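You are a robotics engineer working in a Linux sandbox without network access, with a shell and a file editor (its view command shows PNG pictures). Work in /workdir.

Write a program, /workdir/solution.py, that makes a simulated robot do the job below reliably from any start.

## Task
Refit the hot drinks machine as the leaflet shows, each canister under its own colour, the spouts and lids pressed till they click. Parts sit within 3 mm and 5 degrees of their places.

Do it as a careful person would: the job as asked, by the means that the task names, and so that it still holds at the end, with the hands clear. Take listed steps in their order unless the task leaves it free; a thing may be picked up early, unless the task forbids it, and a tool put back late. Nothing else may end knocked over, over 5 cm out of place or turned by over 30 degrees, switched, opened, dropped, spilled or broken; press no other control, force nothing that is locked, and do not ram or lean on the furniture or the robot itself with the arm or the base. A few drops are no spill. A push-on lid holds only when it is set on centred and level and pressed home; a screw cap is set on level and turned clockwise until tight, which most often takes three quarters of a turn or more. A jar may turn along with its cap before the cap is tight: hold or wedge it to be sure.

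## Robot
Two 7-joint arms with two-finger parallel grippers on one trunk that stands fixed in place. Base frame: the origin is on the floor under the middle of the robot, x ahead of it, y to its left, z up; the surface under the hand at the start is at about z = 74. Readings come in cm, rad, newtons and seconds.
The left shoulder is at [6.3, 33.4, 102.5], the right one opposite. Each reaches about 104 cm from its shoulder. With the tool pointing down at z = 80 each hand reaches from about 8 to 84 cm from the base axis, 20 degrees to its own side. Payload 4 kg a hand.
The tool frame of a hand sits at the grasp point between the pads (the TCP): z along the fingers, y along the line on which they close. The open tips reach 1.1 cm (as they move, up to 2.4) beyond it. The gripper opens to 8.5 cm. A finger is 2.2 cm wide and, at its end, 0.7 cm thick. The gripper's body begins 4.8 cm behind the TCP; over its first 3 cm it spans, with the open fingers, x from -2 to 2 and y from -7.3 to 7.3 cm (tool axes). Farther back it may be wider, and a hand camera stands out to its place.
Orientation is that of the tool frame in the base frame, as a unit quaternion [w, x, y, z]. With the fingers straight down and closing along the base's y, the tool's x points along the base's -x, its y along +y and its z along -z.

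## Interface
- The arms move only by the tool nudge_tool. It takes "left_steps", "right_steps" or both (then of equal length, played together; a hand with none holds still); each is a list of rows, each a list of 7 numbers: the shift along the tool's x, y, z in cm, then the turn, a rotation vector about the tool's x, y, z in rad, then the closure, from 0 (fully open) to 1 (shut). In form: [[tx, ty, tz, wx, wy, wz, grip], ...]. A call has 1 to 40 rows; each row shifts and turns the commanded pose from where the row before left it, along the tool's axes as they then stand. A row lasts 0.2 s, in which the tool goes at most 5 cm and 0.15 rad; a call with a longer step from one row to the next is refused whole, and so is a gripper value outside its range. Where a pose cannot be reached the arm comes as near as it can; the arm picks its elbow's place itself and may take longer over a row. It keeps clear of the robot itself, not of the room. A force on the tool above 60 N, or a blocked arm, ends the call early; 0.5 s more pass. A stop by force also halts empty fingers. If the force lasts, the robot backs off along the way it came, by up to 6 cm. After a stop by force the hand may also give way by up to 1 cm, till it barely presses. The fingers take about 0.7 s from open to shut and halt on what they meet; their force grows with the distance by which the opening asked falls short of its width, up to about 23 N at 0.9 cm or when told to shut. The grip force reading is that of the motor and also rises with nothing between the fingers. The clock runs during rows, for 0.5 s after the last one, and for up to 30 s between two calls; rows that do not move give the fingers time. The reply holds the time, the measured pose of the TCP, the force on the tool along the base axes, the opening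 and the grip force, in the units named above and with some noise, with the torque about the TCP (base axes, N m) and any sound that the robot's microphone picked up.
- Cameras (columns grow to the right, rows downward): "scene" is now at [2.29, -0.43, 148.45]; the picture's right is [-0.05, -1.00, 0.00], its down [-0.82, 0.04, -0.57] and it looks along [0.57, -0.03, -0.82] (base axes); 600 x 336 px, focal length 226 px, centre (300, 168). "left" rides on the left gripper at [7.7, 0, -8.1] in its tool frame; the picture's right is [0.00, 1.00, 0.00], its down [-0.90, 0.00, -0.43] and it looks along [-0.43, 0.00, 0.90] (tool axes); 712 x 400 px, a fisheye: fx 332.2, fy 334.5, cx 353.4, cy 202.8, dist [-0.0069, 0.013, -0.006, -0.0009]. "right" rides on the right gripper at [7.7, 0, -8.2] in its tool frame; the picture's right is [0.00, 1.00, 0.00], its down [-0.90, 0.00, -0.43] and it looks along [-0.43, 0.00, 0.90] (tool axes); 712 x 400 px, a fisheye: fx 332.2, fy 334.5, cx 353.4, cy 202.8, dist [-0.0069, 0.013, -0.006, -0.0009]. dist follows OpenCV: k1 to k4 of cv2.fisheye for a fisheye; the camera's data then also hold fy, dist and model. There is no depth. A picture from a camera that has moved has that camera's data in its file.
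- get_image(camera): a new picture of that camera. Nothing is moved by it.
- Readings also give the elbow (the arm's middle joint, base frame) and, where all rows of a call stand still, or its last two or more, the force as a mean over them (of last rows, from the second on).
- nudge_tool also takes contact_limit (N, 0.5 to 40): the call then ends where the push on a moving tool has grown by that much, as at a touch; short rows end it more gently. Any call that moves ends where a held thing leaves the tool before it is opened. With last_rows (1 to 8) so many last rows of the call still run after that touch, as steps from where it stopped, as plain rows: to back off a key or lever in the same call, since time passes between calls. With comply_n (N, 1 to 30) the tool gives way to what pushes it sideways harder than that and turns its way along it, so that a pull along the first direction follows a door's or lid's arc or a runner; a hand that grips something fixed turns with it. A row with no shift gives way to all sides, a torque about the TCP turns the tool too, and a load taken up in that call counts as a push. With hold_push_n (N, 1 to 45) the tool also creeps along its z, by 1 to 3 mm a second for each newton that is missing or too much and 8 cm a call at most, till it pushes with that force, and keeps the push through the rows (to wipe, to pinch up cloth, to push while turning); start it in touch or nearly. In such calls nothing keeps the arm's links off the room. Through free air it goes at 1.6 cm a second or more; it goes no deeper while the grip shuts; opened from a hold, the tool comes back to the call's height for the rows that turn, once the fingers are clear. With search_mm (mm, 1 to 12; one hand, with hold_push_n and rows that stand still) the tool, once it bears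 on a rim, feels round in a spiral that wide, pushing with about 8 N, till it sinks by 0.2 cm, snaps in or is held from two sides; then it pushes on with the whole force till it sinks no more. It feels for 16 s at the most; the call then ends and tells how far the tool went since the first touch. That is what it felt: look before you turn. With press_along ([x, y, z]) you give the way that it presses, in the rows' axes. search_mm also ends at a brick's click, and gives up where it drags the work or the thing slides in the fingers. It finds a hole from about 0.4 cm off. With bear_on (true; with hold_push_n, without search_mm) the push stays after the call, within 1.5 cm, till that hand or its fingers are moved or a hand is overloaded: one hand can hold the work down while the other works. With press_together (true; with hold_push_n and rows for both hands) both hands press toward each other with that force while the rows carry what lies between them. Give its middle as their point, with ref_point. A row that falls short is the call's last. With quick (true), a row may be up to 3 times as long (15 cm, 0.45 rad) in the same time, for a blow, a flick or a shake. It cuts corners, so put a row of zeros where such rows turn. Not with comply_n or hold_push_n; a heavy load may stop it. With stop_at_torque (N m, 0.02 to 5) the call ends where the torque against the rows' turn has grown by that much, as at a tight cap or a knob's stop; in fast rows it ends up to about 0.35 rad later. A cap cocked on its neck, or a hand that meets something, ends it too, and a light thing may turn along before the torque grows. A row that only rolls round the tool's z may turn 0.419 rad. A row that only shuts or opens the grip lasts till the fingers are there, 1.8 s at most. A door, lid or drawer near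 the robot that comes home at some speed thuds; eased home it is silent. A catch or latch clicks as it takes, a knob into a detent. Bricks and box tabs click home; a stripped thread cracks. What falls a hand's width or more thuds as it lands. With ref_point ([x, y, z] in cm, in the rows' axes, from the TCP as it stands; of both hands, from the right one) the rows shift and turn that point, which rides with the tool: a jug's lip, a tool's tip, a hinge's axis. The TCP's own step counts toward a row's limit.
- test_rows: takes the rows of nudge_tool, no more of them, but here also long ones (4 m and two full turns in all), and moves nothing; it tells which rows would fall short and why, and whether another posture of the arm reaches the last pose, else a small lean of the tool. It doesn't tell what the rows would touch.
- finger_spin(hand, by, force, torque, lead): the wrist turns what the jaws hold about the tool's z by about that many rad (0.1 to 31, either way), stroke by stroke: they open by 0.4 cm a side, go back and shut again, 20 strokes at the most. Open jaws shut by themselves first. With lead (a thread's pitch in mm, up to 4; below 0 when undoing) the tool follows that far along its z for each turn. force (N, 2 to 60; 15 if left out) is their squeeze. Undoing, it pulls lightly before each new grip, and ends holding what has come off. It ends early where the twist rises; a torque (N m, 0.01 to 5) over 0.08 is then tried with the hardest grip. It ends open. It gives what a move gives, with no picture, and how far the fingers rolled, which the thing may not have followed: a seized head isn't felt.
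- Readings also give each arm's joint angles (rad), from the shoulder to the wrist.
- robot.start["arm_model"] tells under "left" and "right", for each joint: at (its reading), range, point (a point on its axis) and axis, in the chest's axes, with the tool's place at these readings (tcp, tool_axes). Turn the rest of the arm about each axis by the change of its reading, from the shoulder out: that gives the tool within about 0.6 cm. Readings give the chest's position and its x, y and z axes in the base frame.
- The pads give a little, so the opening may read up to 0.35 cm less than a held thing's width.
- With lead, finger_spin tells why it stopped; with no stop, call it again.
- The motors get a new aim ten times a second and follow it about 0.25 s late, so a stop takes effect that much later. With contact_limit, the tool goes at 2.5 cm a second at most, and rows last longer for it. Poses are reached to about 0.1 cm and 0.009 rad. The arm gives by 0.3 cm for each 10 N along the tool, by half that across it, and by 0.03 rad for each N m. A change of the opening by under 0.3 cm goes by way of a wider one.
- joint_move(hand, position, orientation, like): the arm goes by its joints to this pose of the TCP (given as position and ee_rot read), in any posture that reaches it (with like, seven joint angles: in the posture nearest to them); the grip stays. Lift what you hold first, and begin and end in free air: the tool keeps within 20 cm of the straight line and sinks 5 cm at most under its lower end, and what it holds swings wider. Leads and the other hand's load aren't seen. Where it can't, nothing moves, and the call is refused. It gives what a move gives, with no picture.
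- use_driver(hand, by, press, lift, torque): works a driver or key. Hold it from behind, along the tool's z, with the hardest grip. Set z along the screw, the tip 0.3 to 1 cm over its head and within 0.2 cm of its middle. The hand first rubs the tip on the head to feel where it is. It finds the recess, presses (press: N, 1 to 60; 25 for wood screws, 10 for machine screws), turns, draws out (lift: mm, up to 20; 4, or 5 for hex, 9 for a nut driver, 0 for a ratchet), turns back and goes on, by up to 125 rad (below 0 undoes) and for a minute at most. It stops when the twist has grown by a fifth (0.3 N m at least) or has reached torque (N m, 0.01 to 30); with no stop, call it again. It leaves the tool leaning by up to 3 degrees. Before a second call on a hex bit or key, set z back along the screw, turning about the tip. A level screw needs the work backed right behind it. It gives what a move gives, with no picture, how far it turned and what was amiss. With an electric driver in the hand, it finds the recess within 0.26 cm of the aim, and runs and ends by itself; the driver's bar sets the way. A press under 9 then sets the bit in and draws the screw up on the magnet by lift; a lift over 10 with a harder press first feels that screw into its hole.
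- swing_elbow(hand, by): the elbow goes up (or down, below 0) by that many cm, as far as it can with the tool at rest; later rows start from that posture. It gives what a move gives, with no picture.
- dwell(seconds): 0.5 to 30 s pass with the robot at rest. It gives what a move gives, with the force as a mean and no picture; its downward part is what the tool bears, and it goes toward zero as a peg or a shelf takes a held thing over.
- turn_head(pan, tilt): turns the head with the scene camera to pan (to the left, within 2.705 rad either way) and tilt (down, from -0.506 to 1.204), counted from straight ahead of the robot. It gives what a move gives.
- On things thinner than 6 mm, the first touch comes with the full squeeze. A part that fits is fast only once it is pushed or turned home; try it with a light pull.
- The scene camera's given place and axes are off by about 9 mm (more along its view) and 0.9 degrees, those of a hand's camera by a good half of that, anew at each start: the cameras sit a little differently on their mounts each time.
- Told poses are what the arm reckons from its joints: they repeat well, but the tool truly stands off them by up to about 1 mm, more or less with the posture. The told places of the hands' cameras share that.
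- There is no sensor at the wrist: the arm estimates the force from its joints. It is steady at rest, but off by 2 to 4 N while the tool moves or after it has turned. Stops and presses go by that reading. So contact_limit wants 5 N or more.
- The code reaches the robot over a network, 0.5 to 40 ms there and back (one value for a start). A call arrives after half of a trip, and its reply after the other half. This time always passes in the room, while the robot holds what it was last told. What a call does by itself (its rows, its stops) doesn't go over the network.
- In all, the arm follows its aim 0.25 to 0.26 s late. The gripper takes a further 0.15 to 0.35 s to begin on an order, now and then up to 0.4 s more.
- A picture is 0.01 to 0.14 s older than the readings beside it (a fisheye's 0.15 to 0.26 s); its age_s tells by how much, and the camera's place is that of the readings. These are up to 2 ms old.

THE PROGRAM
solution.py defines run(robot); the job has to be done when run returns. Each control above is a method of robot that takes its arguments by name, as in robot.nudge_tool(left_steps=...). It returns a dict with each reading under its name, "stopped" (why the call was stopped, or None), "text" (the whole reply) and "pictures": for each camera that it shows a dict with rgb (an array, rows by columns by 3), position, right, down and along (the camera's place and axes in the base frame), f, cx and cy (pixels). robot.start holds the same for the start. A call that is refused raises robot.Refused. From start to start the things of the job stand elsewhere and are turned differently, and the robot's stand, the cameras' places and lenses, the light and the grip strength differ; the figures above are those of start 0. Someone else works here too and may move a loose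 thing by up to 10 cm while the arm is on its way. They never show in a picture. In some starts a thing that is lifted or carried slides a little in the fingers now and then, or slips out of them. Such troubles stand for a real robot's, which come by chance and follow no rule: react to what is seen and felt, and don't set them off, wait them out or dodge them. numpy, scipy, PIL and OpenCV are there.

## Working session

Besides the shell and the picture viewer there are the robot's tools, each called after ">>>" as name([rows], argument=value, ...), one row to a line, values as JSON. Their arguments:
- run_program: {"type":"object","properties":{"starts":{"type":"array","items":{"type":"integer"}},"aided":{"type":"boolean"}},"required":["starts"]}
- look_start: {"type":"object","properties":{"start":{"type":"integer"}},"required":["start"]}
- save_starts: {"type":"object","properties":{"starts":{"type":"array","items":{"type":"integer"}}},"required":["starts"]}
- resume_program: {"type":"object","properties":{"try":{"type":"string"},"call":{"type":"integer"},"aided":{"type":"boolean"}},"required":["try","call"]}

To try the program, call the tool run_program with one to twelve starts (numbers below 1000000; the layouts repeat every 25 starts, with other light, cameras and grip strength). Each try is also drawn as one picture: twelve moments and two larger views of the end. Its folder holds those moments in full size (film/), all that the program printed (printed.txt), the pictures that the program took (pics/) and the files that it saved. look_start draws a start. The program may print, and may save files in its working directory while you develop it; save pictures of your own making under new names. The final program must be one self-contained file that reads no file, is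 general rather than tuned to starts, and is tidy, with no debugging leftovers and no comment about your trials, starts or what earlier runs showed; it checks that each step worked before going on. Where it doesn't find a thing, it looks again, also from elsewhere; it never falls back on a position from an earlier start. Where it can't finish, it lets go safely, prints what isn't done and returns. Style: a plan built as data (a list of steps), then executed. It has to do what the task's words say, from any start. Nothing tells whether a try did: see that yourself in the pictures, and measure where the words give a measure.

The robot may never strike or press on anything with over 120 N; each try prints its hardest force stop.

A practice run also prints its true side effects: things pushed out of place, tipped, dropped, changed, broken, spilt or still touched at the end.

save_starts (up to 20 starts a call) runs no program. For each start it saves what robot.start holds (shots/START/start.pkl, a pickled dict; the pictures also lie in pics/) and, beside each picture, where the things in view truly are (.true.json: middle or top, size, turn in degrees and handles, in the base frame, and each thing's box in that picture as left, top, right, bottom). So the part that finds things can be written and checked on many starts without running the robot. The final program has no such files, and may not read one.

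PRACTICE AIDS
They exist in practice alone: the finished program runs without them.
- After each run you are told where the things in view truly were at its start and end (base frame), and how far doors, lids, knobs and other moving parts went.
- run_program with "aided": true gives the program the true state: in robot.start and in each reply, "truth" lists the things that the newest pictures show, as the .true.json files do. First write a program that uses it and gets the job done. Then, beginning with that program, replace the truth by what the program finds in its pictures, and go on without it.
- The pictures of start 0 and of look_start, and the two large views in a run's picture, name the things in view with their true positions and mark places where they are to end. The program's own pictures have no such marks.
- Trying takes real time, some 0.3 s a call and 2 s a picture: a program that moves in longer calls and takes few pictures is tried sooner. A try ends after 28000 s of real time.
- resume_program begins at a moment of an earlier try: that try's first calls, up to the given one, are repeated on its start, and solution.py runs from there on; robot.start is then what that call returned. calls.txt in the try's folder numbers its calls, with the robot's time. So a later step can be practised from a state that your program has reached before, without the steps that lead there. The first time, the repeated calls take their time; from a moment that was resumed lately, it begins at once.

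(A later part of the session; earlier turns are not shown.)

```bash
cd /workdir && wc -l src/*; for s in 0 2; do grep -v "travel\|calibrate\|found\|no way" runs/012_start$s/notes.txt | cut -c1-230; echo; done; cat /tmp/plan.txt
```

```text
  182 src/a_geom.py
  162 src/b_shapes.py
  259 src/c_vision.py
  192 src/d_arm.py
  108 src/e_world.py
  108 src/f_planner.py
  245 src/g_grasps.py
  358 src/h_job.py
   53 src/i_plan.py
 1667 total
  26 #19 posture [-0.323  0.241  0.869  1.484 -0.183  1.499  2.8  ] [-0.986  0.198 -0.     1.462  0.002  1.479  2.596]
  32 #23 posture [-0.258  0.237 -0.621  1.593  0.143  1.351  2.759] [ 0.233  0.184 -0.     1.611  0.003  1.341  2.908]
  49 #36 machine [51.769 -0.041 74.011] -0.025713169059214152 [array([-0.044, -0.163, -1.17 , -0.007, -0.008,  0.003]), array([ 0.071, -0.095, -0.336,  0.   , -0.006,  0.001])]
  49 #36 move drip tray right True 1.5 -88/0 89/0 0.3 2.3 2.3
  80 #40 observe drip tray 0.87 170 [ 0.02  0.16  0.    0.    0.   -0.  ] ERR 0.09 0.06 0.01 yaw -0 tilt 0
  83 #41 TROUBLE the fingers met something at the drip tray
  83 #41 move drip tray right True 1.5 91/0 -90/0 0.3 2.3 2.3
  93 #44 observe drip tray 0.06 169 [-0.06 -0.05  0.    0.    0.   -0.  ] ERR 1.34 8.91 0.01 yaw -0 tilt 0
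  93 #44 moved? drip tray 0.06 169 [ 37.3 -23.8  74. ] False
  93 #44 TROUBLE the drip tray has been moved
  93 #44 posture [ 0.857  0.546  0.838  2.1   -0.602  0.749 -1.169] [ 0.253  0.441 -0.001  2.081 -0.001  0.619 -1.791]
 101 #47 posture [-0.269  0.255  0.956  1.485 -0.213  1.506  0.103] [-0.989  0.196 -0.001  1.464 -0.004  1.478 -0.131]
 112 #51 posture [-0.41   0.281 -0.846  1.588  0.22   1.365  2.679] [ 0.238  0.185 -0.     1.609  0.006  1.342  2.901]
 119 #55 move drip tray right True 1.5 -86/0 89/0 0.3 2.3 2.3
 129 #57 posture [-0.469  0.222  0.67   1.478 -0.136  1.492 -1.651] [-0.988  0.202 -0.     1.461  0.001  1.48  -1.803]
 140 #61 observe drip tray 0.94 199 [-0.27  0.12  0.    0.    0.   -0.02] ERR -0.01 0.07 0.01 yaw 0 tilt 0
 145 #63 grip right drip tray 0.28 [ 2.  -3.5 -0.4]
 145 #64 held 0.74 162 [-0.   -0.02  0.   -0.    0.   -0.  ] ERR 0.07 0.09 0.01 yaw 0 tilt 0
 148 #65 posture [-0.45   0.506 -0.614  2.155  0.503  0.62   1.084] [ 0.009  0.42  -0.001  2.173  0.001  0.545  1.596]
 159 #69 register 0.74 141 [ 0.091 -0.104  0.028 -0.001 -0.001 -0.002]
 159 #69 load drip tray 99 firm 0.55 [-0.03  0.02  0.   -0.01 -0.01  0.  ] loose 0.60 [-0.35 -0.1   0.21 -0.   -0.01  0.02] ERR -0.00 -0.10 0.05 yaw 0 tilt 8
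 162 #71 register 0.73 95 [ 0.066 -0.121  0.032 -0.002 -0.    -0.002]
 162 #71 load drip tray 102 firm 0.53 [-0.01 -0.01  0.   -0.    0.    0.  ] loose 0.85 [-0.24 -0.01 -0.   -0.   -0.01  0.  ] ERR 0.01 0.06 -0.04 yaw -1 tilt 8
 162 #71 aim [-0.09 -0.11  0.04] [0.22 0.74]
 164 #73 register 0.86 101 [ 0.072 -0.107  0.042 -0.001 -0.    -0.002]
 164 #73 load drip tray 132 firm 0.75 [-0.  0. -0. -0.  0.  0.] loose 0.78 [-0.01 -0.   -0.   -0.   -0.01  0.  ] ERR -0.04 0.05 0.03 yaw 0 tilt 8
 164 #73 aim [-0.1  -0.13  0.03] [0.02 0.02]
 166 #74 touch [-0.05  0.06  0.76] [-1.1  1.3 -0.3] False
 172 #79 register 0.74 147 [ 0.092 -0.086  0.034 -0.001 -0.001 -0.002]
 172 #79 load drip tray 112 firm 0.61 [ 0.    0.01  0.   -0.   -0.   -0.  ] loose 0.81 [-0.06  0.01  0.19 -0.    0.03 -0.  ] ERR 0.10 0.14 -0.15 yaw -0 tilt 9
 175 #81 register 0.75 103 [ 0.072 -0.086  0.059 -0.001 -0.001 -0.002]
 175 #81 load drip tray 124 firm 0.84 [ 0.01  0.01 -0.   -0.    0.    0.  ] loose 0.83 [ 0.05  0.01 -0.   -0.   -0.02  0.  ] ERR 0.02 0.14 -0.13 yaw -0 tilt 8
 175 #81 aim [-0.09  0.    0.12] [0.04 0.15]
 178 #82 touch [0.   0.02 0.68] [0.9 1.4 1.5] False
 181 #83 felt [-0.1   0.01 -0.47] [-1.2  0.2  4.9] False
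 185 #86 register 0.87 235 [ 0.078 -0.091  0.061 -0.    -0.001 -0.001]
 185 #86 inspect drip tray 147 level 0.41 [-3.26 -0.17  0.    0.    0.   -0.  ] free 0.52 [-3.35 -0.23  0.1  -0.04  0.02 -0.01] ERR -0.14 -0.21 0.01 yaw -2 tilt 0
 186 #87 posture [ 1.442  0.672  0.887  1.932 -0.674  0.642 -1.761] [ 0.87   0.535  0.03   1.912  0.251  0.53  -2.614]
 207 #93 pushed [-0.1  -0.03  0.06] [-1.5 -2.1 -1.3]
 212 #97 register 0.86 208 [ 0.028 -0.024  0.025  0.    -0.002 -0.001]
 212 #97 inspect drip tray 124 level 0.64 [ 0.15 -0.09  0.    0.    0.   -0.  ] free 0.88 [-0.02 -0.08 -0.02 -0.    0.05 -0.01] ERR 0.06 -0.01 -0.01 yaw -0 tilt 0
 212 #97 move grille left True 3.4 0/40 0/40 0.9 2.9 2.9
 212 #97 posture [ 0.237  0.88  -1.18   1.918  1.319  1.182  1.127] [0.995 0.515 0.059 1.944 0.512 0.539 1.763]
 224 #101 posture [-0.335  0.241  0.855  1.48  -0.183  1.503  1.368] [-0.988  0.199 -0.001  1.46  -0.002  1.482  1.166]
 235 #105 observe grille 0.94 122 [-0.16  0.02  0.    0.    0.    0.  ] ERR -0.15 -0.08 0.01 yaw -0 tilt 0
 240 #107 grip left grille 1.0 [ 0.8 -0.4  0.3]
 240 #108 held 0.65 105 [-0.03 -0.03  0.    0.    0.    0.  ] ERR -0.18 -0.01 0.01 yaw -0 tilt 0
 248 #113 register 0.81 59 [ 0.02   0.001  0.035  0.    -0.001 -0.   ]
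 248 #113 load grille 105 firm 0.64 [-0.01 -0.02  0.01  0.    0.01 -0.  ] loose 0.66 [-0.02  0.01  0.11  0.01  0.02  0.01] ERR -0.15 0.06 0.03 yaw -0 tilt 0
 248 #113 base drip tray 0.83 71 [-0.04 -0.    0.  ] ERR 0.02 -0.01 -0.01 yaw -0 tilt 0
 250 #115 register 0.81 66 [ 0.061 -0.018  0.037 -0.    -0.001 -0.   ]
 250 #115 load grille 107 firm 0.66 [ 0.01 -0.02  0.01  0.    0.    0.  ] loose 0.66 [0.05 0.03 0.1  0.03 0.03 0.02] ERR -0.06 0.01 0.05 yaw 0 tilt 2
 250 #115 base drip tray 0.85 85 [0.05 0.05 0.  ] ERR 0.06 0.04 -0.01 yaw -0 tilt 0
 250 #115 aim [0.18 0.02 0.08] [0.07 0.49]
 253 #116 touch [0.07 0.04 0.64] [-1.1  0.  -1.7] False
 256 #117 press [-0.06 -0.06  0.27] [-0.4  0.7  1.5] False
 260 #120 register 0.83 140 [-0.018 -0.005  0.038  0.    -0.     0.   ]
 260 #120 inspect grille 87 level 0.59 [ 0.72  0.19  0.    0.    0.   -0.  ] free 0.69 [ 0.59  0.21 -0.03  0.   -0.05  0.02] ERR 0.54 0.15 -0.39 yaw -0 tilt 6
 260 #120 posture [ 0.496  0.73  -0.794  2.046  1.573  1.042  0.819] [1.155 0.563 0.159 2.071 1.302 0.484 0.929]

   6 #2 posture [ 1.026  0.283  1.428  1.407 -0.283  1.688 -2.779] [ 0.69   0.151  0.861  1.399 -0.115  1.644 -2.984]
  10 #6 posture [ 0.695 -0.124  0.822  1.899  0.091  1.33  -3.037] [-0.226 -0.061 -0.002  1.877 -0.004  1.326 -2.915]
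  40 #22 posture [-0.26   0.265  0.976  1.48  -0.222  1.513  2.58 ] [-0.988  0.203 -0.001  1.457 -0.002  1.484  2.334]
  48 #26 posture [-0.023  0.244 -0.93   1.642  0.202  1.353  2.201] [ 0.722  0.14  -0.     1.665  0.004  1.332  2.416]
  63 #36 machine [41.753 15.015 74.035] -0.26785305128967785 [array([ 0.006,  0.011, -0.218, -0.001, -0.002,  0.007]), array([ 0.107,  0.367,  0.205, -0.001,  0.007,  0.001])]
  63 #36 move drip tray right True 1.8 92/0 -90/0 0.3 2.3 2.3
  89 #37 posture [ 0.654  0.63   0.538  0.852 -0.307  1.726 -0.255] [ 0.432  0.611  0.003  0.836  0.     1.7   -0.432]
  95 #41 observe drip tray 0.82 156 [-0.07 -0.12  0.    0.    0.   -0.  ] ERR -0.16 -0.10 0.04 yaw -1 tilt 0
 100 #43 grip right drip tray 0.29 [0.9 0.1 0.2]
 100 #44 held 0.67 113 [ 0.03  0.24  0.   -0.    0.   -0.01] ERR -0.21 -0.05 0.04 yaw -0 tilt 0
 111 #48 register 0.84 107 [ 0.072  0.182 -0.003  0.002 -0.     0.003]
 111 #48 load drip tray 98 firm 0.50 [-0.02 -0.07  0.01  0.01 -0.    0.02] loose 0.81 [-0.3  -0.14 -0.24  0.04 -0.03  0.  ] ERR 0.05 -0.15 0.05 yaw -0 tilt 8
 111 #48 slid
 117 #52 register 0.81 121 [ 0.054  0.175 -0.008  0.002 -0.     0.003]
 117 #52 load drip tray 105 firm 0.76 [-0.    0.03  0.   -0.   -0.   -0.  ] loose 0.75 [ 0.03  0.03 -0.02  0.   -0.01 -0.  ] ERR 0.03 -0.14 0.09 yaw -1 tilt 11
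 120 #54 register 0.8 66 [0.016 0.165 0.01  0.002 0.    0.003]
 120 #54 load drip tray 85 firm 0.79 [ 0.  0. -0. -0. -0. -0.] loose 0.79 [ 0.05  0.02 -0.09  0.01 -0.04 -0.  ] ERR -0.03 -0.15 0.12 yaw -1 tilt 10
 120 #54 aim [-0.04 -0.17 -0.02] [0.04 0.13]
 122 #55 touch [ 0.   -0.04  0.58] [0.1 0.8 1. ] False
 127 #56 felt [-0.03 -0.19 -0.06] [-1.7 -0.5  1.2] False
 130 #59 register 0.88 211 [ 0.076  0.15  -0.03   0.002 -0.     0.003]
 130 #59 inspect drip tray 177 level 0.61 [-3.09 -0.09  0.    0.    0.    0.05] free 0.66 [-3.07 -0.05 -0.05  0.02 -0.02  0.05] ERR -0.09 -0.05 0.04 yaw 1 tilt 0
 144 #64 pushed [-0.06  0.04 -0.03] [-1.3 -0.4 -1.4]
 150 #68 register 0.85 214 [ 0.062  0.035  0.028 -0.001 -0.001  0.001]
 150 #68 inspect drip tray 124 level 0.75 [ 0.12 -0.02  0.    0.    0.    0.  ] free 0.91 [ 0.17 -0.06 -0.11  0.01  0.02  0.01] ERR 0.20 -0.05 -0.08 yaw 0 tilt 0
 150 #68 move grille right True 3.7 -6/40 0/40 0.9 2.9 2.9
 153 #69 posture [ 0.864  0.813 -0.744  1.597  1.012  1.101  1.133] [1.325 0.674 0.045 1.616 0.435 0.802 1.549]
 158 #73 observe grille 0.94 122 [ 0.05  0.08  0.    0.    0.   -0.01] ERR -0.02 0.05 0.04 yaw -0 tilt 0
 164 #75 grip right grille 0.99 [-1.1 -1.2  0.3]
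 164 #76 held 0.77 104 [-0.01  0.11  0.    0.   -0.   -0.  ] ERR -0.02 0.06 0.04 yaw -0 tilt 0
 172 #81 register 0.8 56 [ 0.046 -0.015  0.049 -0.001 -0.001  0.   ]
 172 #81 load grille 94 firm 0.71 [ 0.02  0.01  0.   -0.    0.    0.  ] loose 0.67 [ 0.06 -0.09 -0.07 -0.01  0.01 -0.01] ERR 0.01 0.06 0.08 yaw -0 tilt 0
 172 #81 base drip tray 0.87 74 [0.04 0.02 0.  ] ERR 0.24 -0.03 -0.08 yaw 1 tilt 0
 174 #83 register 0.76 65 [ 0.061 -0.04   0.03  -0.001 -0.001 -0.   ]
 174 #83 load grille 96 firm 0.74 [-0.    0.02  0.   -0.    0.   -0.  ] loose 0.69 [ 0.11  0.01 -0.03 -0.    0.04 -0.01] ERR 0.04 0.05 -0.01 yaw -0 tilt 1
 174 #83 base drip tray 0.86 75 [-0.02  0.06  0.  ] ERR 0.21 0.03 -0.08 yaw 1 tilt 0
 174 #83 aim [ 0.22 -0.16 -0.06] [0.09 0.39]
 177 #84 touch [-0.07  0.05  0.38] [0.2 1.3 0.9] False
 180 #85 press [-0.07 -0.02  0.38] [ 0.5 -1.4  0.9] False
 189 #91 register 0.76 56 [ 0.041 -0.04   0.017 -0.001 -0.001 -0.   ]
 189 #91 load grille 97 firm 0.46 [ 0.   -0.   -0.   -0.   -0.01  0.02] loose 0.59 [-0.05 -0.1   0.08 -0.03 -0.08 -0.02] ERR 0.07 -0.02 -0.09 yaw 2 tilt 6
 189 #91 slid
 195 #92 TROUBLE the grille can't be set down as it is held
 197 #94 moved? chute 0.12 66 [27.7 26.4 74. ] False
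 227 #109 move grille right True 3.8 0/40 0/40 0.9 2.9 2.9
 234 #112 posture [-0.143  0.312  1.166  1.482 -0.288  1.531  2.007] [-0.983  0.2   -0.001  1.457 -0.001  1.48   1.687]
 245 #116 observe grille 0.47 94 [ 0.19 -0.17  0.    0.    0.   -0.04] ERR 0.33 0.03 -0.56 yaw -3 tilt 10
 245 #116 moved? grille 0.47 94 [31.8 15.2 74. ] False
 245 #116 moved? chute 0.06 66 [27.7 26.4 74. ] False
 245 #116 TROUBLE the grille has been moved
 245 #116 posture [ 1.075  1.004 -0.852  1.707  1.428  1.442  0.599] [1.632 0.795 0.093 1.731 0.9   0.85  0.878]
 256 #119 posture [-0.339  0.232  0.841  1.489 -0.173  1.496 -1.36 ] [-0.986  0.194 -0.001  1.468  0.001  1.477 -1.553]
 262 #123 posture [-0.812 -0.049 -0.559  1.859 -0.023  1.319 -2.878] [-0.219 -0.055 -0.002  1.872  0.003  1.32  -2.92 ]
 281 #133 move grille right True 3.8 0/40 0/40 0.9 2.9 2.9
 288 #135 posture [ 1.22  -0.393  1.831  1.491  0.382  1.545  1.192] [-0.988  0.192 -0.     1.465  0.002  1.478  1.558]
 300 #139 observe grille 0.53 94 [-0.04 -0.19  0.    0.    0.   -0.01] ERR 0.11 0.07 -0.56 yaw -0 tilt 10
 300 #139 moved? grille 0.53 94 [31.8 15.3 74. ] False
 300 #139 moved? chute 0.05 66 [27.7 26.4 74. ] False
 300 #139 TROUBLE the grille has been moved
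 300 #139 posture [ 1.091  0.986 -0.819  1.702  1.41   1.419  0.609] [1.631 0.795 0.092 1.724 0.899 0.859 0.883]
 312 #142 posture [-0.422  0.225  0.735  1.484 -0.152  1.492 -1.377] [-0.992  0.199 -0.001  1.465 -0.002  1.477 -1.543]
 317 #146 posture [-0.78  -0.049 -0.525  1.855 -0.026  1.328 -2.873] [-0.223 -0.056 -0.002  1.869 -0.003  1.327 -2.914]
 328 #150 move grille right True 3.8 0/40 0/40 0.9 2.9 2.9
 333 #152 posture [ 1.237 -0.387  1.862  1.489  0.37   1.539  1.204] [-0.988  0.199 -0.001  1.462  0.     1.48   1.557]
 346 #156 observe grille 0.55 93 [ 0.02  0.05  0.    0.    0.   -0.01] ERR 0.16 0.03 -0.56 yaw -0 tilt 10
 346 #156 moved? chute 0.07 66 [27.7 26.4 74. ] False
 351 #158 grip right grille 0.99 [-0.2 -1.   1.1]
 351 #159 held 0.57 80 [-0.04  0.05  0.   -0.   -0.   -0.  ] ERR 0.12 -0.02 -0.56 yaw -1 tilt 10
 359 #164 register 0.55 56 [-0.067 -0.026 -0.056 -0.     0.002 -0.001]
 359 #164 load grille 96 firm 0.48 [-0. -0.  0.  0.  0.  0.] loose 0.52 [-0.08 -0.07 -0.08 -0.01 -0.04 -0.  ] ERR 0.03 -0.07 -0.63 yaw -0 tilt 10
 359 #164 base drip tray 0.13 74 [-0.05 -0.02  0.  ] ERR 0.27 0.01 -0.08 yaw 0 tilt 0
 361 #166 register 0.72 66 [ 0.084 -0.059  0.004 -0.001 -0.001 -0.001]
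 361 #166 load grille 97 firm 0.54 [ 0.02 -0.    0.01 -0.   -0.    0.  ] loose 0.60 [-0.26 -0.07  0.11 -0.02 -0.1  -0.01] ERR 0.16 -0.05 -0.59 yaw -1 tilt 10
 361 #166 base drip tray 0.88 76 [-0.06 -0.01  0.  ] ERR 0.25 0.01 -0.08 yaw 1 tilt 0
 361 #166 aim [ 0.17 -0.07  0.04] [0.21 0.31]
 362 #168 register 0.75 62 [ 0.079 -0.052 -0.005 -0.001 -0.    -0.001]
 362 #168 load grille 98 firm 0.54 [-0.01  0.02 -0.01 -0.    0.   -0.  ] loose 0.58 [-0.21 -0.05  0.12 -0.   -0.06 -0.  ] ERR 0.14 0.03 -0.62 yaw -0 tilt 9
 362 #168 base drip tray 0.84 75 [-0.01  0.01  0.  ] ERR 0.25 0.02 -0.08 yaw 1 tilt 0
 362 #168 aim [ 0.17 -0.08  0.04] [0.02 0.09]
 366 #169 touch [-0.04 -0.02  0.04] [-1.1 -0.1  1. ] False
 368 #170 press [ 0.    0.02 -0.13] [-0.2 -0.3  0.7] False
 371 #173 register 0.84 119 [ 0.065 -0.031  0.015 -0.002 -0.001 -0.   ]
 371 #173 inspect grille 88 level 0.45 [ 0.41 -0.03  0.    0.    0.    0.01] free 0.60 [ 0.11 -0.05  0.17 -0.02 -0.   -0.03] ERR 0.42 -0.00 -0.26 yaw -0 tilt 6
 371 #173 posture [ 0.913  0.906 -0.815  1.705  1.438  1.314  0.791] [1.459 0.724 0.098 1.728 0.938 0.776 1.041]

0: [45s]
```

```bash
cat /tmp/plan.txt; ps aux | grep plantest | head; cd /workdir; wc -l src/*.py dev/*.py; ls runs | tail -20
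```

```text
0: [45s]
1: spout r 24/0>0/0 w3.2 g0.2 c0.4 11s; ASIDE tea c l -79/16>-30/16 w0.2 g2.5 c3.7 925s; ASIDE coffe l 174/-24>-150/-24 w0.2 g2.5 c4.6 43s; [1021s]
2: tea c l -100/16>89/16 w0.2 g2.5 c3.5 23s; [60s]
3: [47s]
4: spout l -1/0>180/0 w3.2 g0.2 c0.9 10s; ASIDE tea c l 179/-24>-150/-24 w0.2 g2.5 c4.5 88s; [149s]
5: FAIL(tea canister) [41s]
6: [33s]
7: drip  r 85/-8>-90/-8 w0.3 g0.7 c3.2 11s; FAIL(grille) [46s]
8: spout r -161/-31>-15/58 w3.2 g0.9 c5.7 10s; ASIDE coffe l 180/-24>119/-24 w5.5 g0.0 c2.2 87s; [135s]
9: ASIDE spout r -104/-57>-120/-57 w3.2 g0.3 c7.8 11s; ASIDE tea c l -87/24>-90/24 w0.2 g2.8 c4.6 522s; ASIDE coffe l -178/-31>119/-31 w5.5 g0.0 c3.1 75s; [646s]
10: ASIDE tea c l -87/0>89/0 w0.2 g2.5 c3.9 34s; ASIDE coffe l -170/-15>89/-15 w0.2 g2.5 c4.0 59s; [126s]
11: drip  r 85/0>-90/0 w0.3 g0.4 c1.7 14s; spout r -14/0>0/0 w3.2 g0.2 c0.3 17s; ASIDE spout r 96/24>-59/24 w3.2 g0.4 c2.4 28s; tea c l -111/16>-90/16 w0.2 g2.5 c5.4 5s; ASIDE coffe l 138/-24>119/-24 w5.5 g0.0 c2.5 105s; ASIDE lid l -53/0>0/0 w1.4 g0.4 c0.9 6s; [193s]
12: spout r 18/0>0/0 w3.2 g0.2 c0.3 21s; ASIDE spout r 95/48>119/-41 w3.2 g1.2 c4.6 99s; [143s]
13: spout r 39/31>0/31 w3.2 g1.5 c4.9 7s; tea c l -79/7>89/7 w0.2 g2.5 c5.4 6s; [41s]
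14: ASIDE tea c l -75/16>-30/16 w0.2 g2.5 c3.9 59s; [93s]
15: ASIDE tea c l -97/7>-90/7 w0.2 g2.5 c3.8 263s; ASIDE coffe l 28/16>-120/16 w5.5 g0.0 c1.7 89s; [379s]
16: [34s]
17: ASIDE spout r 95/0>180/0 w3.2 g0.3 c1.3 8s; spout l 180/-49>0/40 w3.2 g0.6 c4.6 1s; [31s]
18: FAIL(spout) ASIDE tea c l 131/-31>-120/-31 w5.5 g0.0 c3.3 93s; ASIDE coffe l 156/-8>0/-8 w5.5 g0.0 c1.2 47s; [187s]
19: ASIDE funne r 0/7>29/7 w5.6 g0.0 c0.6 4s; spout r 81/7>0/7 w3.2 g0.4 c1.3 27s; spout r 89/7>0/7 w3.2 g0.9 c2.5 26s; ASIDE chute l -86/7>-120/7 w3.4 g0.0 c0.9 10s; [92s]
20: coffe r 169/-31>-90/-31 w0.2 g3.0 c5.1 21s; ASIDE chute r -84/7>29/7 w5.65 g1.7 c3.4 73s; [123s]
21: ASIDE tea c l -118/16>0/16 w5.5 g0.0 c1.6 302s; [330s]
22: funne r -28/24>15/24 w5.6 g0.0 c1.5 17s; ASIDE tea c l -168/0>0/0 w5.5 g0.0 c2.0 82s; [138s]
23: spout r -11/0>0/0 w3.2 g0.2 c0.6 28s; ASIDE spout l 93/24>0/24 w3.2 g0.8 c2.4 261s; [320s]
24: ASIDE coffe l -20/16>-120/16 w5.5 g0.0 c1.8 94s; [129s]
agent     3405  0.0  0.0   4320  2656 ?        S    09:18   0:00 grep plantest
   182 src/a_geom.py
   162 src/b_shapes.py
   259 src/c_vision.py
   192 src/d_arm.py
   108 src/e_world.py
   108 src/f_planner.py
   245 src/g_grasps.py
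   358 src/h_job.py
    53 src/i_plan.py
    45 dev/ba.py
    55 dev/base.py
    35 dev/cam.py
    11 dev/ch.py
    14 dev/det.py
    38 dev/dims.py
    53 dev/e1.py
   121 dev/eng.py
    21 dev/fitm.py
    32 dev/fitp.py
    12 dev/kinsurvey.py
    25 dev/plantest.py
     4 dev/prep.py
    37 dev/rd.py
    42 dev/rec.py
     6 dev/sub.py
    11 dev/t.py
  2229 total
005_start0
006_start0
007_start0
008_start0
009_start0
010_start1
010_start18
010_start7
011_start17
011_start18
011_start2
011_start20
011_start22
011_start4
011_start5
011_start7
011_start8
011_start9
012_start0
012_start2
```

```bash
cd /workdir; cat src/a_*.py src/b_*.py
```

```text
import functools
import itertools
from dataclasses import dataclass

import cv2
import numpy as np
from scipy import ndimage, optimize
from scipy.spatial import ConvexHull
from scipy.spatial.transform import Rotation

TABLE = 74.0
HANDS = ("left", "right")


# ---------------------------------------------------------------- poses (4 x 4, cm and degrees)

def shift(x=0.0, y=0.0, z=0.0):
    pose = np.eye(4)
    pose[:3, 3] = x, y, z
    return pose


def turn(axis, degrees):
    pose = np.eye(4)
    pose[:3, :3] = Rotation.from_euler(axis, degrees, degrees=True).as_matrix()
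    return pose


def twist(vector):
    """The pose of a shift (cm) and a rotation vector (rad)."""
    pose = shift(*vector[:3])
    pose[:3, :3] = Rotation.from_rotvec(vector[3:]).as_matrix()
    return pose


def untwist(pose):
    return np.r_[pose[:3, 3], Rotation.from_matrix(pose[:3, :3]).as_rotvec()]


def inverse(pose):
    back = np.eye(4)
    back[:3, :3] = pose[:3, :3].T
    back[:3, 3] = -pose[:3, 3] @ pose[:3, :3]
    return back


def apply(pose, points):
    return np.asarray(points, float) @ pose[:3, :3].T + pose[:3, 3]


def unit(vectors):
    return vectors / (np.linalg.norm(vectors, axis=-1, keepdims=True) + 1e-12)


def apart(a, b):
    """Distance (cm) and angle (degrees) between two poses."""
    step = untwist(inverse(a) @ b)
    return np.linalg.norm(step[:3]), np.degrees(np.linalg.norm(step[3:]))


def yaw_of(pose):
    return np.degrees(np.arctan2(pose[1, 0], pose[0, 0]))


def heading_of(tool):
    return np.degrees(np.arctan2(-tool[..., 0, 1], tool[..., 1, 1]))


def wrap(degrees):
    return (degrees + 180) % 360 - 180


def pointing(heading=0.0, lean=0.0):
    """Fingers down and the camera toward the robot; lean tips the fingers away from the camera."""
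    return turn("z", heading) @ turn("y", 180 - lean)


# ---------------------------------------------------------------- shapes

class Solid:
    """A convex piece in one paint, with points spread along its edges."""

    def __init__(self, corners, paint=None, spacing=0.5):
        self.corners, self.paint = np.array(corners, float), paint
        hull = ConvexHull(self.corners)
        self.planes = np.unique(hull.equations.round(5), axis=0)
        self.triangles = self.corners[hull.simplices]
        self.middle = self.corners.mean(0)
        self.radius = np.linalg.norm(self.corners - self.middle, axis=1).max()
        ends, shares, faces = [], [], []
        for a, others in enumerate(hull.neighbors):
            for k, b in enumerate(others):
                normals = hull.equations[[a, b], :3]
                if a < b and normals[0] @ normals[1] < 0.9999:
                    pair = np.delete(hull.simplices[a], k)
                    count = max(1, round(np.linalg.norm(np.subtract(*self.corners[pair])) / spacing))
                    ends += [pair] * count
                    faces += [normals] * count
                    shares += list((np.arange(count) + 0.5) / count)
        self.ends, self.shares, self.faces = np.array(ends), np.array(shares)[:, None], np.array(faces)
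        first, second = self.corners[self.ends[:, 0]], self.corners[self.ends[:, 1]]
        self.points, self.tangents = first + (second - first) * self.shares, unit(second - first)

    def gap(self, points):
        """How far points lie outside (at least); below zero inside."""
        return (points @ self.planes[:, :3].T + self.planes[:, 3]).max(-1)

    def hit(self, origin, rays):
        """How far along each ray the piece begins; infinite for a miss."""
        reach = np.full(len(rays), np.inf)
        to_middle = self.middle - origin
        near = to_middle @ to_middle - (rays @ to_middle) ** 2 < self.radius ** 2
        if near.any():
            slope = rays[near] @ self.planes[:, :3].T + 1e-12
            steps = -(self.planes[:, :3] @ origin + self.planes[:, 3]) / slope
            enter = np.where(slope < 0, steps, 0).max(1)
            leave = np.where(slope > 0, steps, np.inf).min(1)
            reach[near] = np.where(enter < leave, enter, np.inf)
        return reach


def box(xs, ys, zs, paint=None, spacing=0.5):
    return Solid(list(itertools.product(xs, ys, zs)), paint, spacing)


def lathe(profile, paint=None, at=(0, 0), sides=24):
    """A body of revolution about an upright axis; the profile lists (radius, height)."""
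    angles = np.arange(sides) * 2 * np.pi / sides
    swell = 2 / (1 + np.cos(np.pi / sides))
    return Solid([(at[0] + swell * r * np.cos(a), at[1] + swell * r * np.sin(a), z)
                  for r, z in profile for a in angles], paint, 0.35)


def first_hit(bodies, origin, rays):
    """Distance to the first of the bodies [(solids, pose)] along each ray, and that solid's paint."""
    reach, paint = np.full(len(rays), np.inf), np.full(len(rays), "", "U8")
    for solids, pose in bodies:
        start, directions = apply(inverse(pose), origin), rays @ pose[:3, :3]
        for solid in solids:
            distance = solid.hit(start, directions)
            paint[distance < reach] = solid.paint or "other"
            reach = np.minimum(reach, distance)
    return reach, paint


def skin(solids, spacing, radius=0.0):
    """Balls (x, y, z, radius) that cover the solids' faces."""
    points = [solid.corners for solid in solids]
    for solid in solids:
        for triangle in solid.triangles:
            count = int(np.linalg.norm(triangle - np.roll(triangle, 1, 0), axis=1).max() / spacing * 1.5) + 1
            shares = np.array([(i, j, count - i - j) for i in range(count + 1) for j in range(count + 1 - i)])
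            points.append(shares @ triangle / count)
    corners, points = np.concatenate(points[:len(solids)]), np.concatenate(points)
    kept = np.unique(np.floor(points / spacing), axis=0, return_index=True)[1]
    points = np.r_[corners[::1 + len(corners) // 100], points[kept]]
    return np.c_[points, np.full(len(points), radius)]


def carried(balls, poses):
    """The balls at each of the poses."""
    poses = np.reshape(poses, (-1, 4, 4))
    points = balls[:, :3] @ poses[:, :3, :3].transpose(0, 2, 1) + poses[:, None, :3, 3]
    return np.dstack([points, np.broadcast_to(balls[:, 3], points.shape[:2])])


def clearance(balls, bodies, enough=3.0):
    """For each set of balls, the least gap to the bodies [(solids, pose)], counted up to enough."""
    least = np.full(len(balls), float(enough))
    low, high = (balls[..., :3] - balls[..., 3:]).min(1) - enough, (balls[..., :3] + balls[..., 3:]).max(1) + enough
    for solids, pose in bodies:
        for solid in solids:
            corners = apply(pose, solid.corners)
            first, last = corners.min(0), corners.max(0)
            sets = np.flatnonzero(((low < last) & (high > first)).all(1))
            if len(sets):
                near = balls[sets]
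                rough = np.maximum(first - near[..., :3], near[..., :3] - last).max(2) - near[..., 3]
                which = np.nonzero(rough < least[sets, None])
                gaps = solid.gap(apply(inverse(pose), near[which][:, :3])) - near[which][:, 3]
                np.minimum.at(least, sets[which[0]], np.maximum(gaps, rough[which]))
    return least
# ---------------------------------------------------------------- the machine and its parts

LANE = 4.4


def machine_shape():
    """Origin on the table between the two holes of the shelf, x into the machine, y to the left."""
    wide = (-9.97, 9.97)
    solids = [box((-6.76, 4.38), wide, (0, 1.15), "case", 1), box((4.38, 16.95), wide, (0, 19.39), "case", 1),
              box((-3.14, 4.38), wide, (11.17, 12.38), "case", 1), box((16.95, 24.1), wide, (0, 38.85), "case", 1),
              box((1.98, 4.38), (-8.69, 8.69), (1.26, 2.24), "black")]
    for side, colour in ((1, "green"), (-1, "red")):
        lane = side * LANE
        rail = ((-6.49, 9.88), (-6.49, 8.54), (-5.29, 8.11), (1.96, 8.11), (1.96, 9.88))
        guide = ((2.91, 19.6), (2.91, 20.23), (3.18, 20.61), (3.48, 20.61), (3.48, 19.6))
        stop = ((15.39, 19.6), (15.39, 20.23), (15.54, 20.61), (15.72, 20.61), (15.72, 19.6))
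        solids += [Solid([(x, side * y, z) for x, y in rail for z in (1.26, 2.32)], "black"),
                   box((-3.17, -3.04), (side * 1.43, side * 7.39), (11.35, 12.19), colour),
                   lathe([(1.4, 12.3), (1.4, 12.42)], "steel", (0, lane)),
                   box((4.68, 5.09), (lane - 2.38, lane + 2.38), (19.6, 19.96), "black"),
                   Solid([(x, lane + y, z) for x, z in stop for y in (-2.38, 2.38)], "black")]
        solids += [Solid([(x, lane + way * y, z) for y, z in guide for x in (5.81, 14.74)], "black")
                   for way in (-1, 1)]
    return solids


MACHINE = machine_shape()


@dataclass(frozen=True)
class Grip:
    """Two opposite faces by which a part can be held."""

    width: float
    heights: tuple
    half_length: float = 0.05
    x: float = 0.0
    heading: float = 0.0
    dislike: float = 0.0


@dataclass(eq=False)
class Kind:
    """A sort of part. Its frame has the origin under its foot, and the machine's axes once it is fitted."""

    name: str
    solids: list
    paints: tuple  # those by which it is found
    folds: int  # how many turns about z leave it the same; 0 for a round part
    grips: tuple = ()
    rests: tuple = (np.eye(4),)  # the ways in which it may lie on the table

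    def balls(self):
        return skin(self.solids, 0.9)

    def symmetries(self):
        return np.array([turn("z", angle) for angle in np.arange(0, 360, 360 / (self.folds or 24))])

    def yaws(self, pose):
        """The turns on the table that make a difference."""
        folds = self.folds if abs(pose[2, 2]) > 0.95 else 1
        return np.arange(0, 360 / folds, 10) if folds else [0]

    def misfit(self, pose, seat):
        """How far (cm, degrees) a pose is from a seat."""
        distance, angle = min((apart(pose, seat @ symmetry) for symmetry in self.symmetries), key=lambda gap: gap[1])
        return distance, angle if self.folds else np.degrees(np.arccos(min(1, pose[:3, 2] @ seat[:3, 2])))


def tray_shape():
    walls = [box((-3.93, 3.93), (side * 6.9, side * 7.9), (0, 1.9), "black") for side in (-1, 1)]
    walls += [box((-3.93, 3.93), (side * 7.62, side * 7.9), (0, 2.55), "black") for side in (-1, 1)]
    walls += [box((side * 3.65, side * 3.93), (-7.9, 7.9), (0, 2.55), "black") for side in (-1, 1)]
    return [box((-3.93, 3.93), (-7.9, 7.9), (0, 0.3), "black"), *walls]


def canister_kind(name, colour, level):
    ring = np.arange(16) * np.pi / 8
    outlet = [(x, 0.88 * np.cos(a), 1.55 + 0.88 * np.sin(a)) for x in (-4.91, -7.61) for a in ring]
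    solids = [box((-4.91, 4.91), (-2.72, 2.72), (0, 2.38), colour), Solid(outlet, colour, 0.2),
              box((-4.73, 4.73), (-2.52, 2.52), (level - 0.1, level), "powder")]
    for side in (-1, 1):
        solids += [box((side * 4.76, side * 4.91), (-2.72, 2.72), (2.38, 10.45), "steel"),
                   box((-4.91, 4.91), (side * 2.55, side * 2.72), (2.38, 10.45), "steel")]
    grips = [Grip(5.5, (7, 10.45), 2, x, dislike=abs(x) / 3) for x in (0, -2.5, 2.5)]
    grips += [Grip(0.2, (7.6, 10.45), 2, x, 90, 2.5) for x in (-4.83, 4.83)]
    return Kind(name, solids, (colour, "powder"), 1, grips)


TRAY = Kind("drip tray", tray_shape(), ("black",), 2, [Grip(0.3, (0.3, 2.55), 2, -3.79, 90)])
GRILLE = Kind("grille", [box((-3.52, 3.52), (-7.46, 7.46), (0, 0.45), "steel"),
                         box((-1.33, 1.33), (-0.45, 0.45), (0.45, 1.9), "black", 0.3)], ("steel", "black"), 2,
              [Grip(0.9, (0.45, 1.9), 1.3)])
SPOUT = Kind("spout", [lathe([(1.57, 2.83), (1.57, 4.55)], "black"),
                       lathe([(0.43, 0), (0.72, 0.82), (0.72, 2.83)], "black", sides=12)], ("black",), 0,
             [Grip(3.2, (2.85, 4.5))],
             (np.eye(4), shift(-3.2, 0, 1.6) @ turn("y", 90), shift(0, 0, 4.6) @ turn("y", 180)))
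FUNNEL = Kind("funnel", [lathe([(2.0, 0), (2.0, 1.09)], "steel"), lathe([(2.56, 4.36), (2.56, 4.46)], "shade"),
                         lathe([(2.2, 1.09), (2.73, 2.88), (2.78, 4.41)], "steel")], ("shade",), 0,
              [Grip(5.6, (2.9, 4.45))])
TRAP = Kind("steam trap", [lathe([(2.82, 0.6), (2.82, 1.74)], "blue"), lathe([(2.42, 0), (2.42, 0.6)], "blue"),
                           lathe([(1.45, 1.7), (1.45, 1.76)])], ("blue",), 0, [Grip(5.7, (0.6, 1.75))])
TEA = canister_kind("tea canister", "green", 7.45)
COFFEE = canister_kind("coffee canister", "red", 5.85)
CHUTE = Kind("chute", [lathe([(1.3, 0), (1.66, 0.96), (1.66, 4.0), (1.45, 4.35)], "yellow"),
                       box((0, 3.97), (-1.36, 1.36), (3.93, 4.13), "yellow"),
                       *(box((0, 3.97), (side * 1.16, side * 1.36), (1.9, 4.13), "yellow") for side in (-1, 1))],
             ("yellow",), 1, [Grip(3.4, (1, 4.1)), Grip(5.65, (1.9, 4.1), 1, 1.15, 90, 1.5)])
LID = Kind("lid", [box((-5.06, 5.06), (-2.88, 2.88), (0.75, 1.02), "black"),
                   box((-4.6, 4.6), (-2.4, 2.4), (0, 0.75), "black"),
                   box((-2.25, 2.25), (-0.65, 0.65), (1.02, 2.45), "black")], ("black",), 2,
           [Grip(1.4, (1.02, 2.45), 2), Grip(4.55, (1.02, 2.45), 0.5, 0, 90, 1.5)])
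HOLDER = Kind("spout holder", [box((-2.31, 2.31), (-6.75, 6.75), (0, 0.26), "teal"),
                               *(lathe([(1.33, 0.26), (1.33, 3.28)], "teal", (0, y)) for y in (-4.5, 4.5))],
              ("teal",), 2)

# ---------------------------------------------------------------- the hand, in the tool frame

CAMERA = np.array([7.7, 0.0, -8.1])
WIDEST = 8.5
HAND_BODY = [box((-2, 2), (-4.2, 4.2), (-8.5, -4.7)), lathe([(3.2, -8), (3.8, -10), (3.8, -14)], sides=12),
             box((-5.5, -3.2), (-2, 2), (-12, -8)), box((6.4, 9.9), (-1.7, 1.7), (-11.8, -7.9)),
             box((3, 8), (-1.2, 1.2), (-14, -10.5)), box((-4, 8.5), (-4.7, 4.7), (-21, -14))]


def fingertip(opening):
    """How far the fingertips reach beyond the TCP."""
    return np.sqrt(5.75 ** 2 - (opening / 2 - 0.57) ** 2) - 3.3


@functools.lru_cache(maxsize=None)
def gripper(opening):
    """Pads, finger roots and linkages, with the jaws that wide."""
    half, tip = opening / 2, fingertip(opening)
    crank = np.arcsin(3.7 / 5.75) - np.arcsin((half - 0.57) / 5.75) - 0.12
    out, back = 3.06 + 3.17 * np.cos(crank), -8.35 + 3.17 * np.sin(crank)
    pieces = ((1.1, [(half, tip), (half + 0.75, tip), (half + 1.5, tip - 2.4), (half + 1.5, tip - 3.8),
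                     (half, tip - 3.8)]),
              (1.45, [(half + 0.2, tip - 3.7), (half + 1.6, tip - 3.4), (half + 3.2, tip - 4.7),
                      (half + 3.0, tip - 5.7), (half + 0.2, tip - 5.0)]),
              (2.0, [(half + 0.1, tip - 4.1), (half + 1.3, tip - 3.9), (half + 3.2, tip - 5.0),
                     (out + 1.0, back + 0.6), (out + 0.8, back - 0.9), (3.0, -9.4), (0.6, -7.6)]))
    return [Solid([(x, side * y, z) for x in (-width, width) for y, z in outline], spacing=2)
            for width, outline in pieces for side in (-1, 1)]


@functools.lru_cache(maxsize=None)
def hand_balls(opening):
    """The whole hand up to the wrist as balls; the bulky pieces get a margin."""
    pieces = gripper(opening)
    wrist = [(0, 0, z, 5.5) for z in (-22, -25, -28, -31)]
    return np.r_[skin(pieces[:2], 0.8), skin(pieces[2:], 1.3, 0.1), skin(HAND_BODY[:3], 1.3, 0.15),
                 skin(HAND_BODY[3:], 2.0, 0.5), wrist]


# The table, the wall, the leaflets at the back and the neighbouring jobs, in the machine's frame.
ROOM = [box((-150, 150), (-150, 150), (-10, 0), spacing=99), box((40, 60), (-150, 150), (0, 150), spacing=99),
        box((23, 60), (-150, 0), (0, 29), spacing=99), box((-40, 60), (50, 150), (0, 24), spacing=99),
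        box((-40, 60), (-150, -55), (0, 6), spacing=99)]
UNSEEN = [box((-40, 60), (-150, 150), (0, 12), spacing=99)]
```

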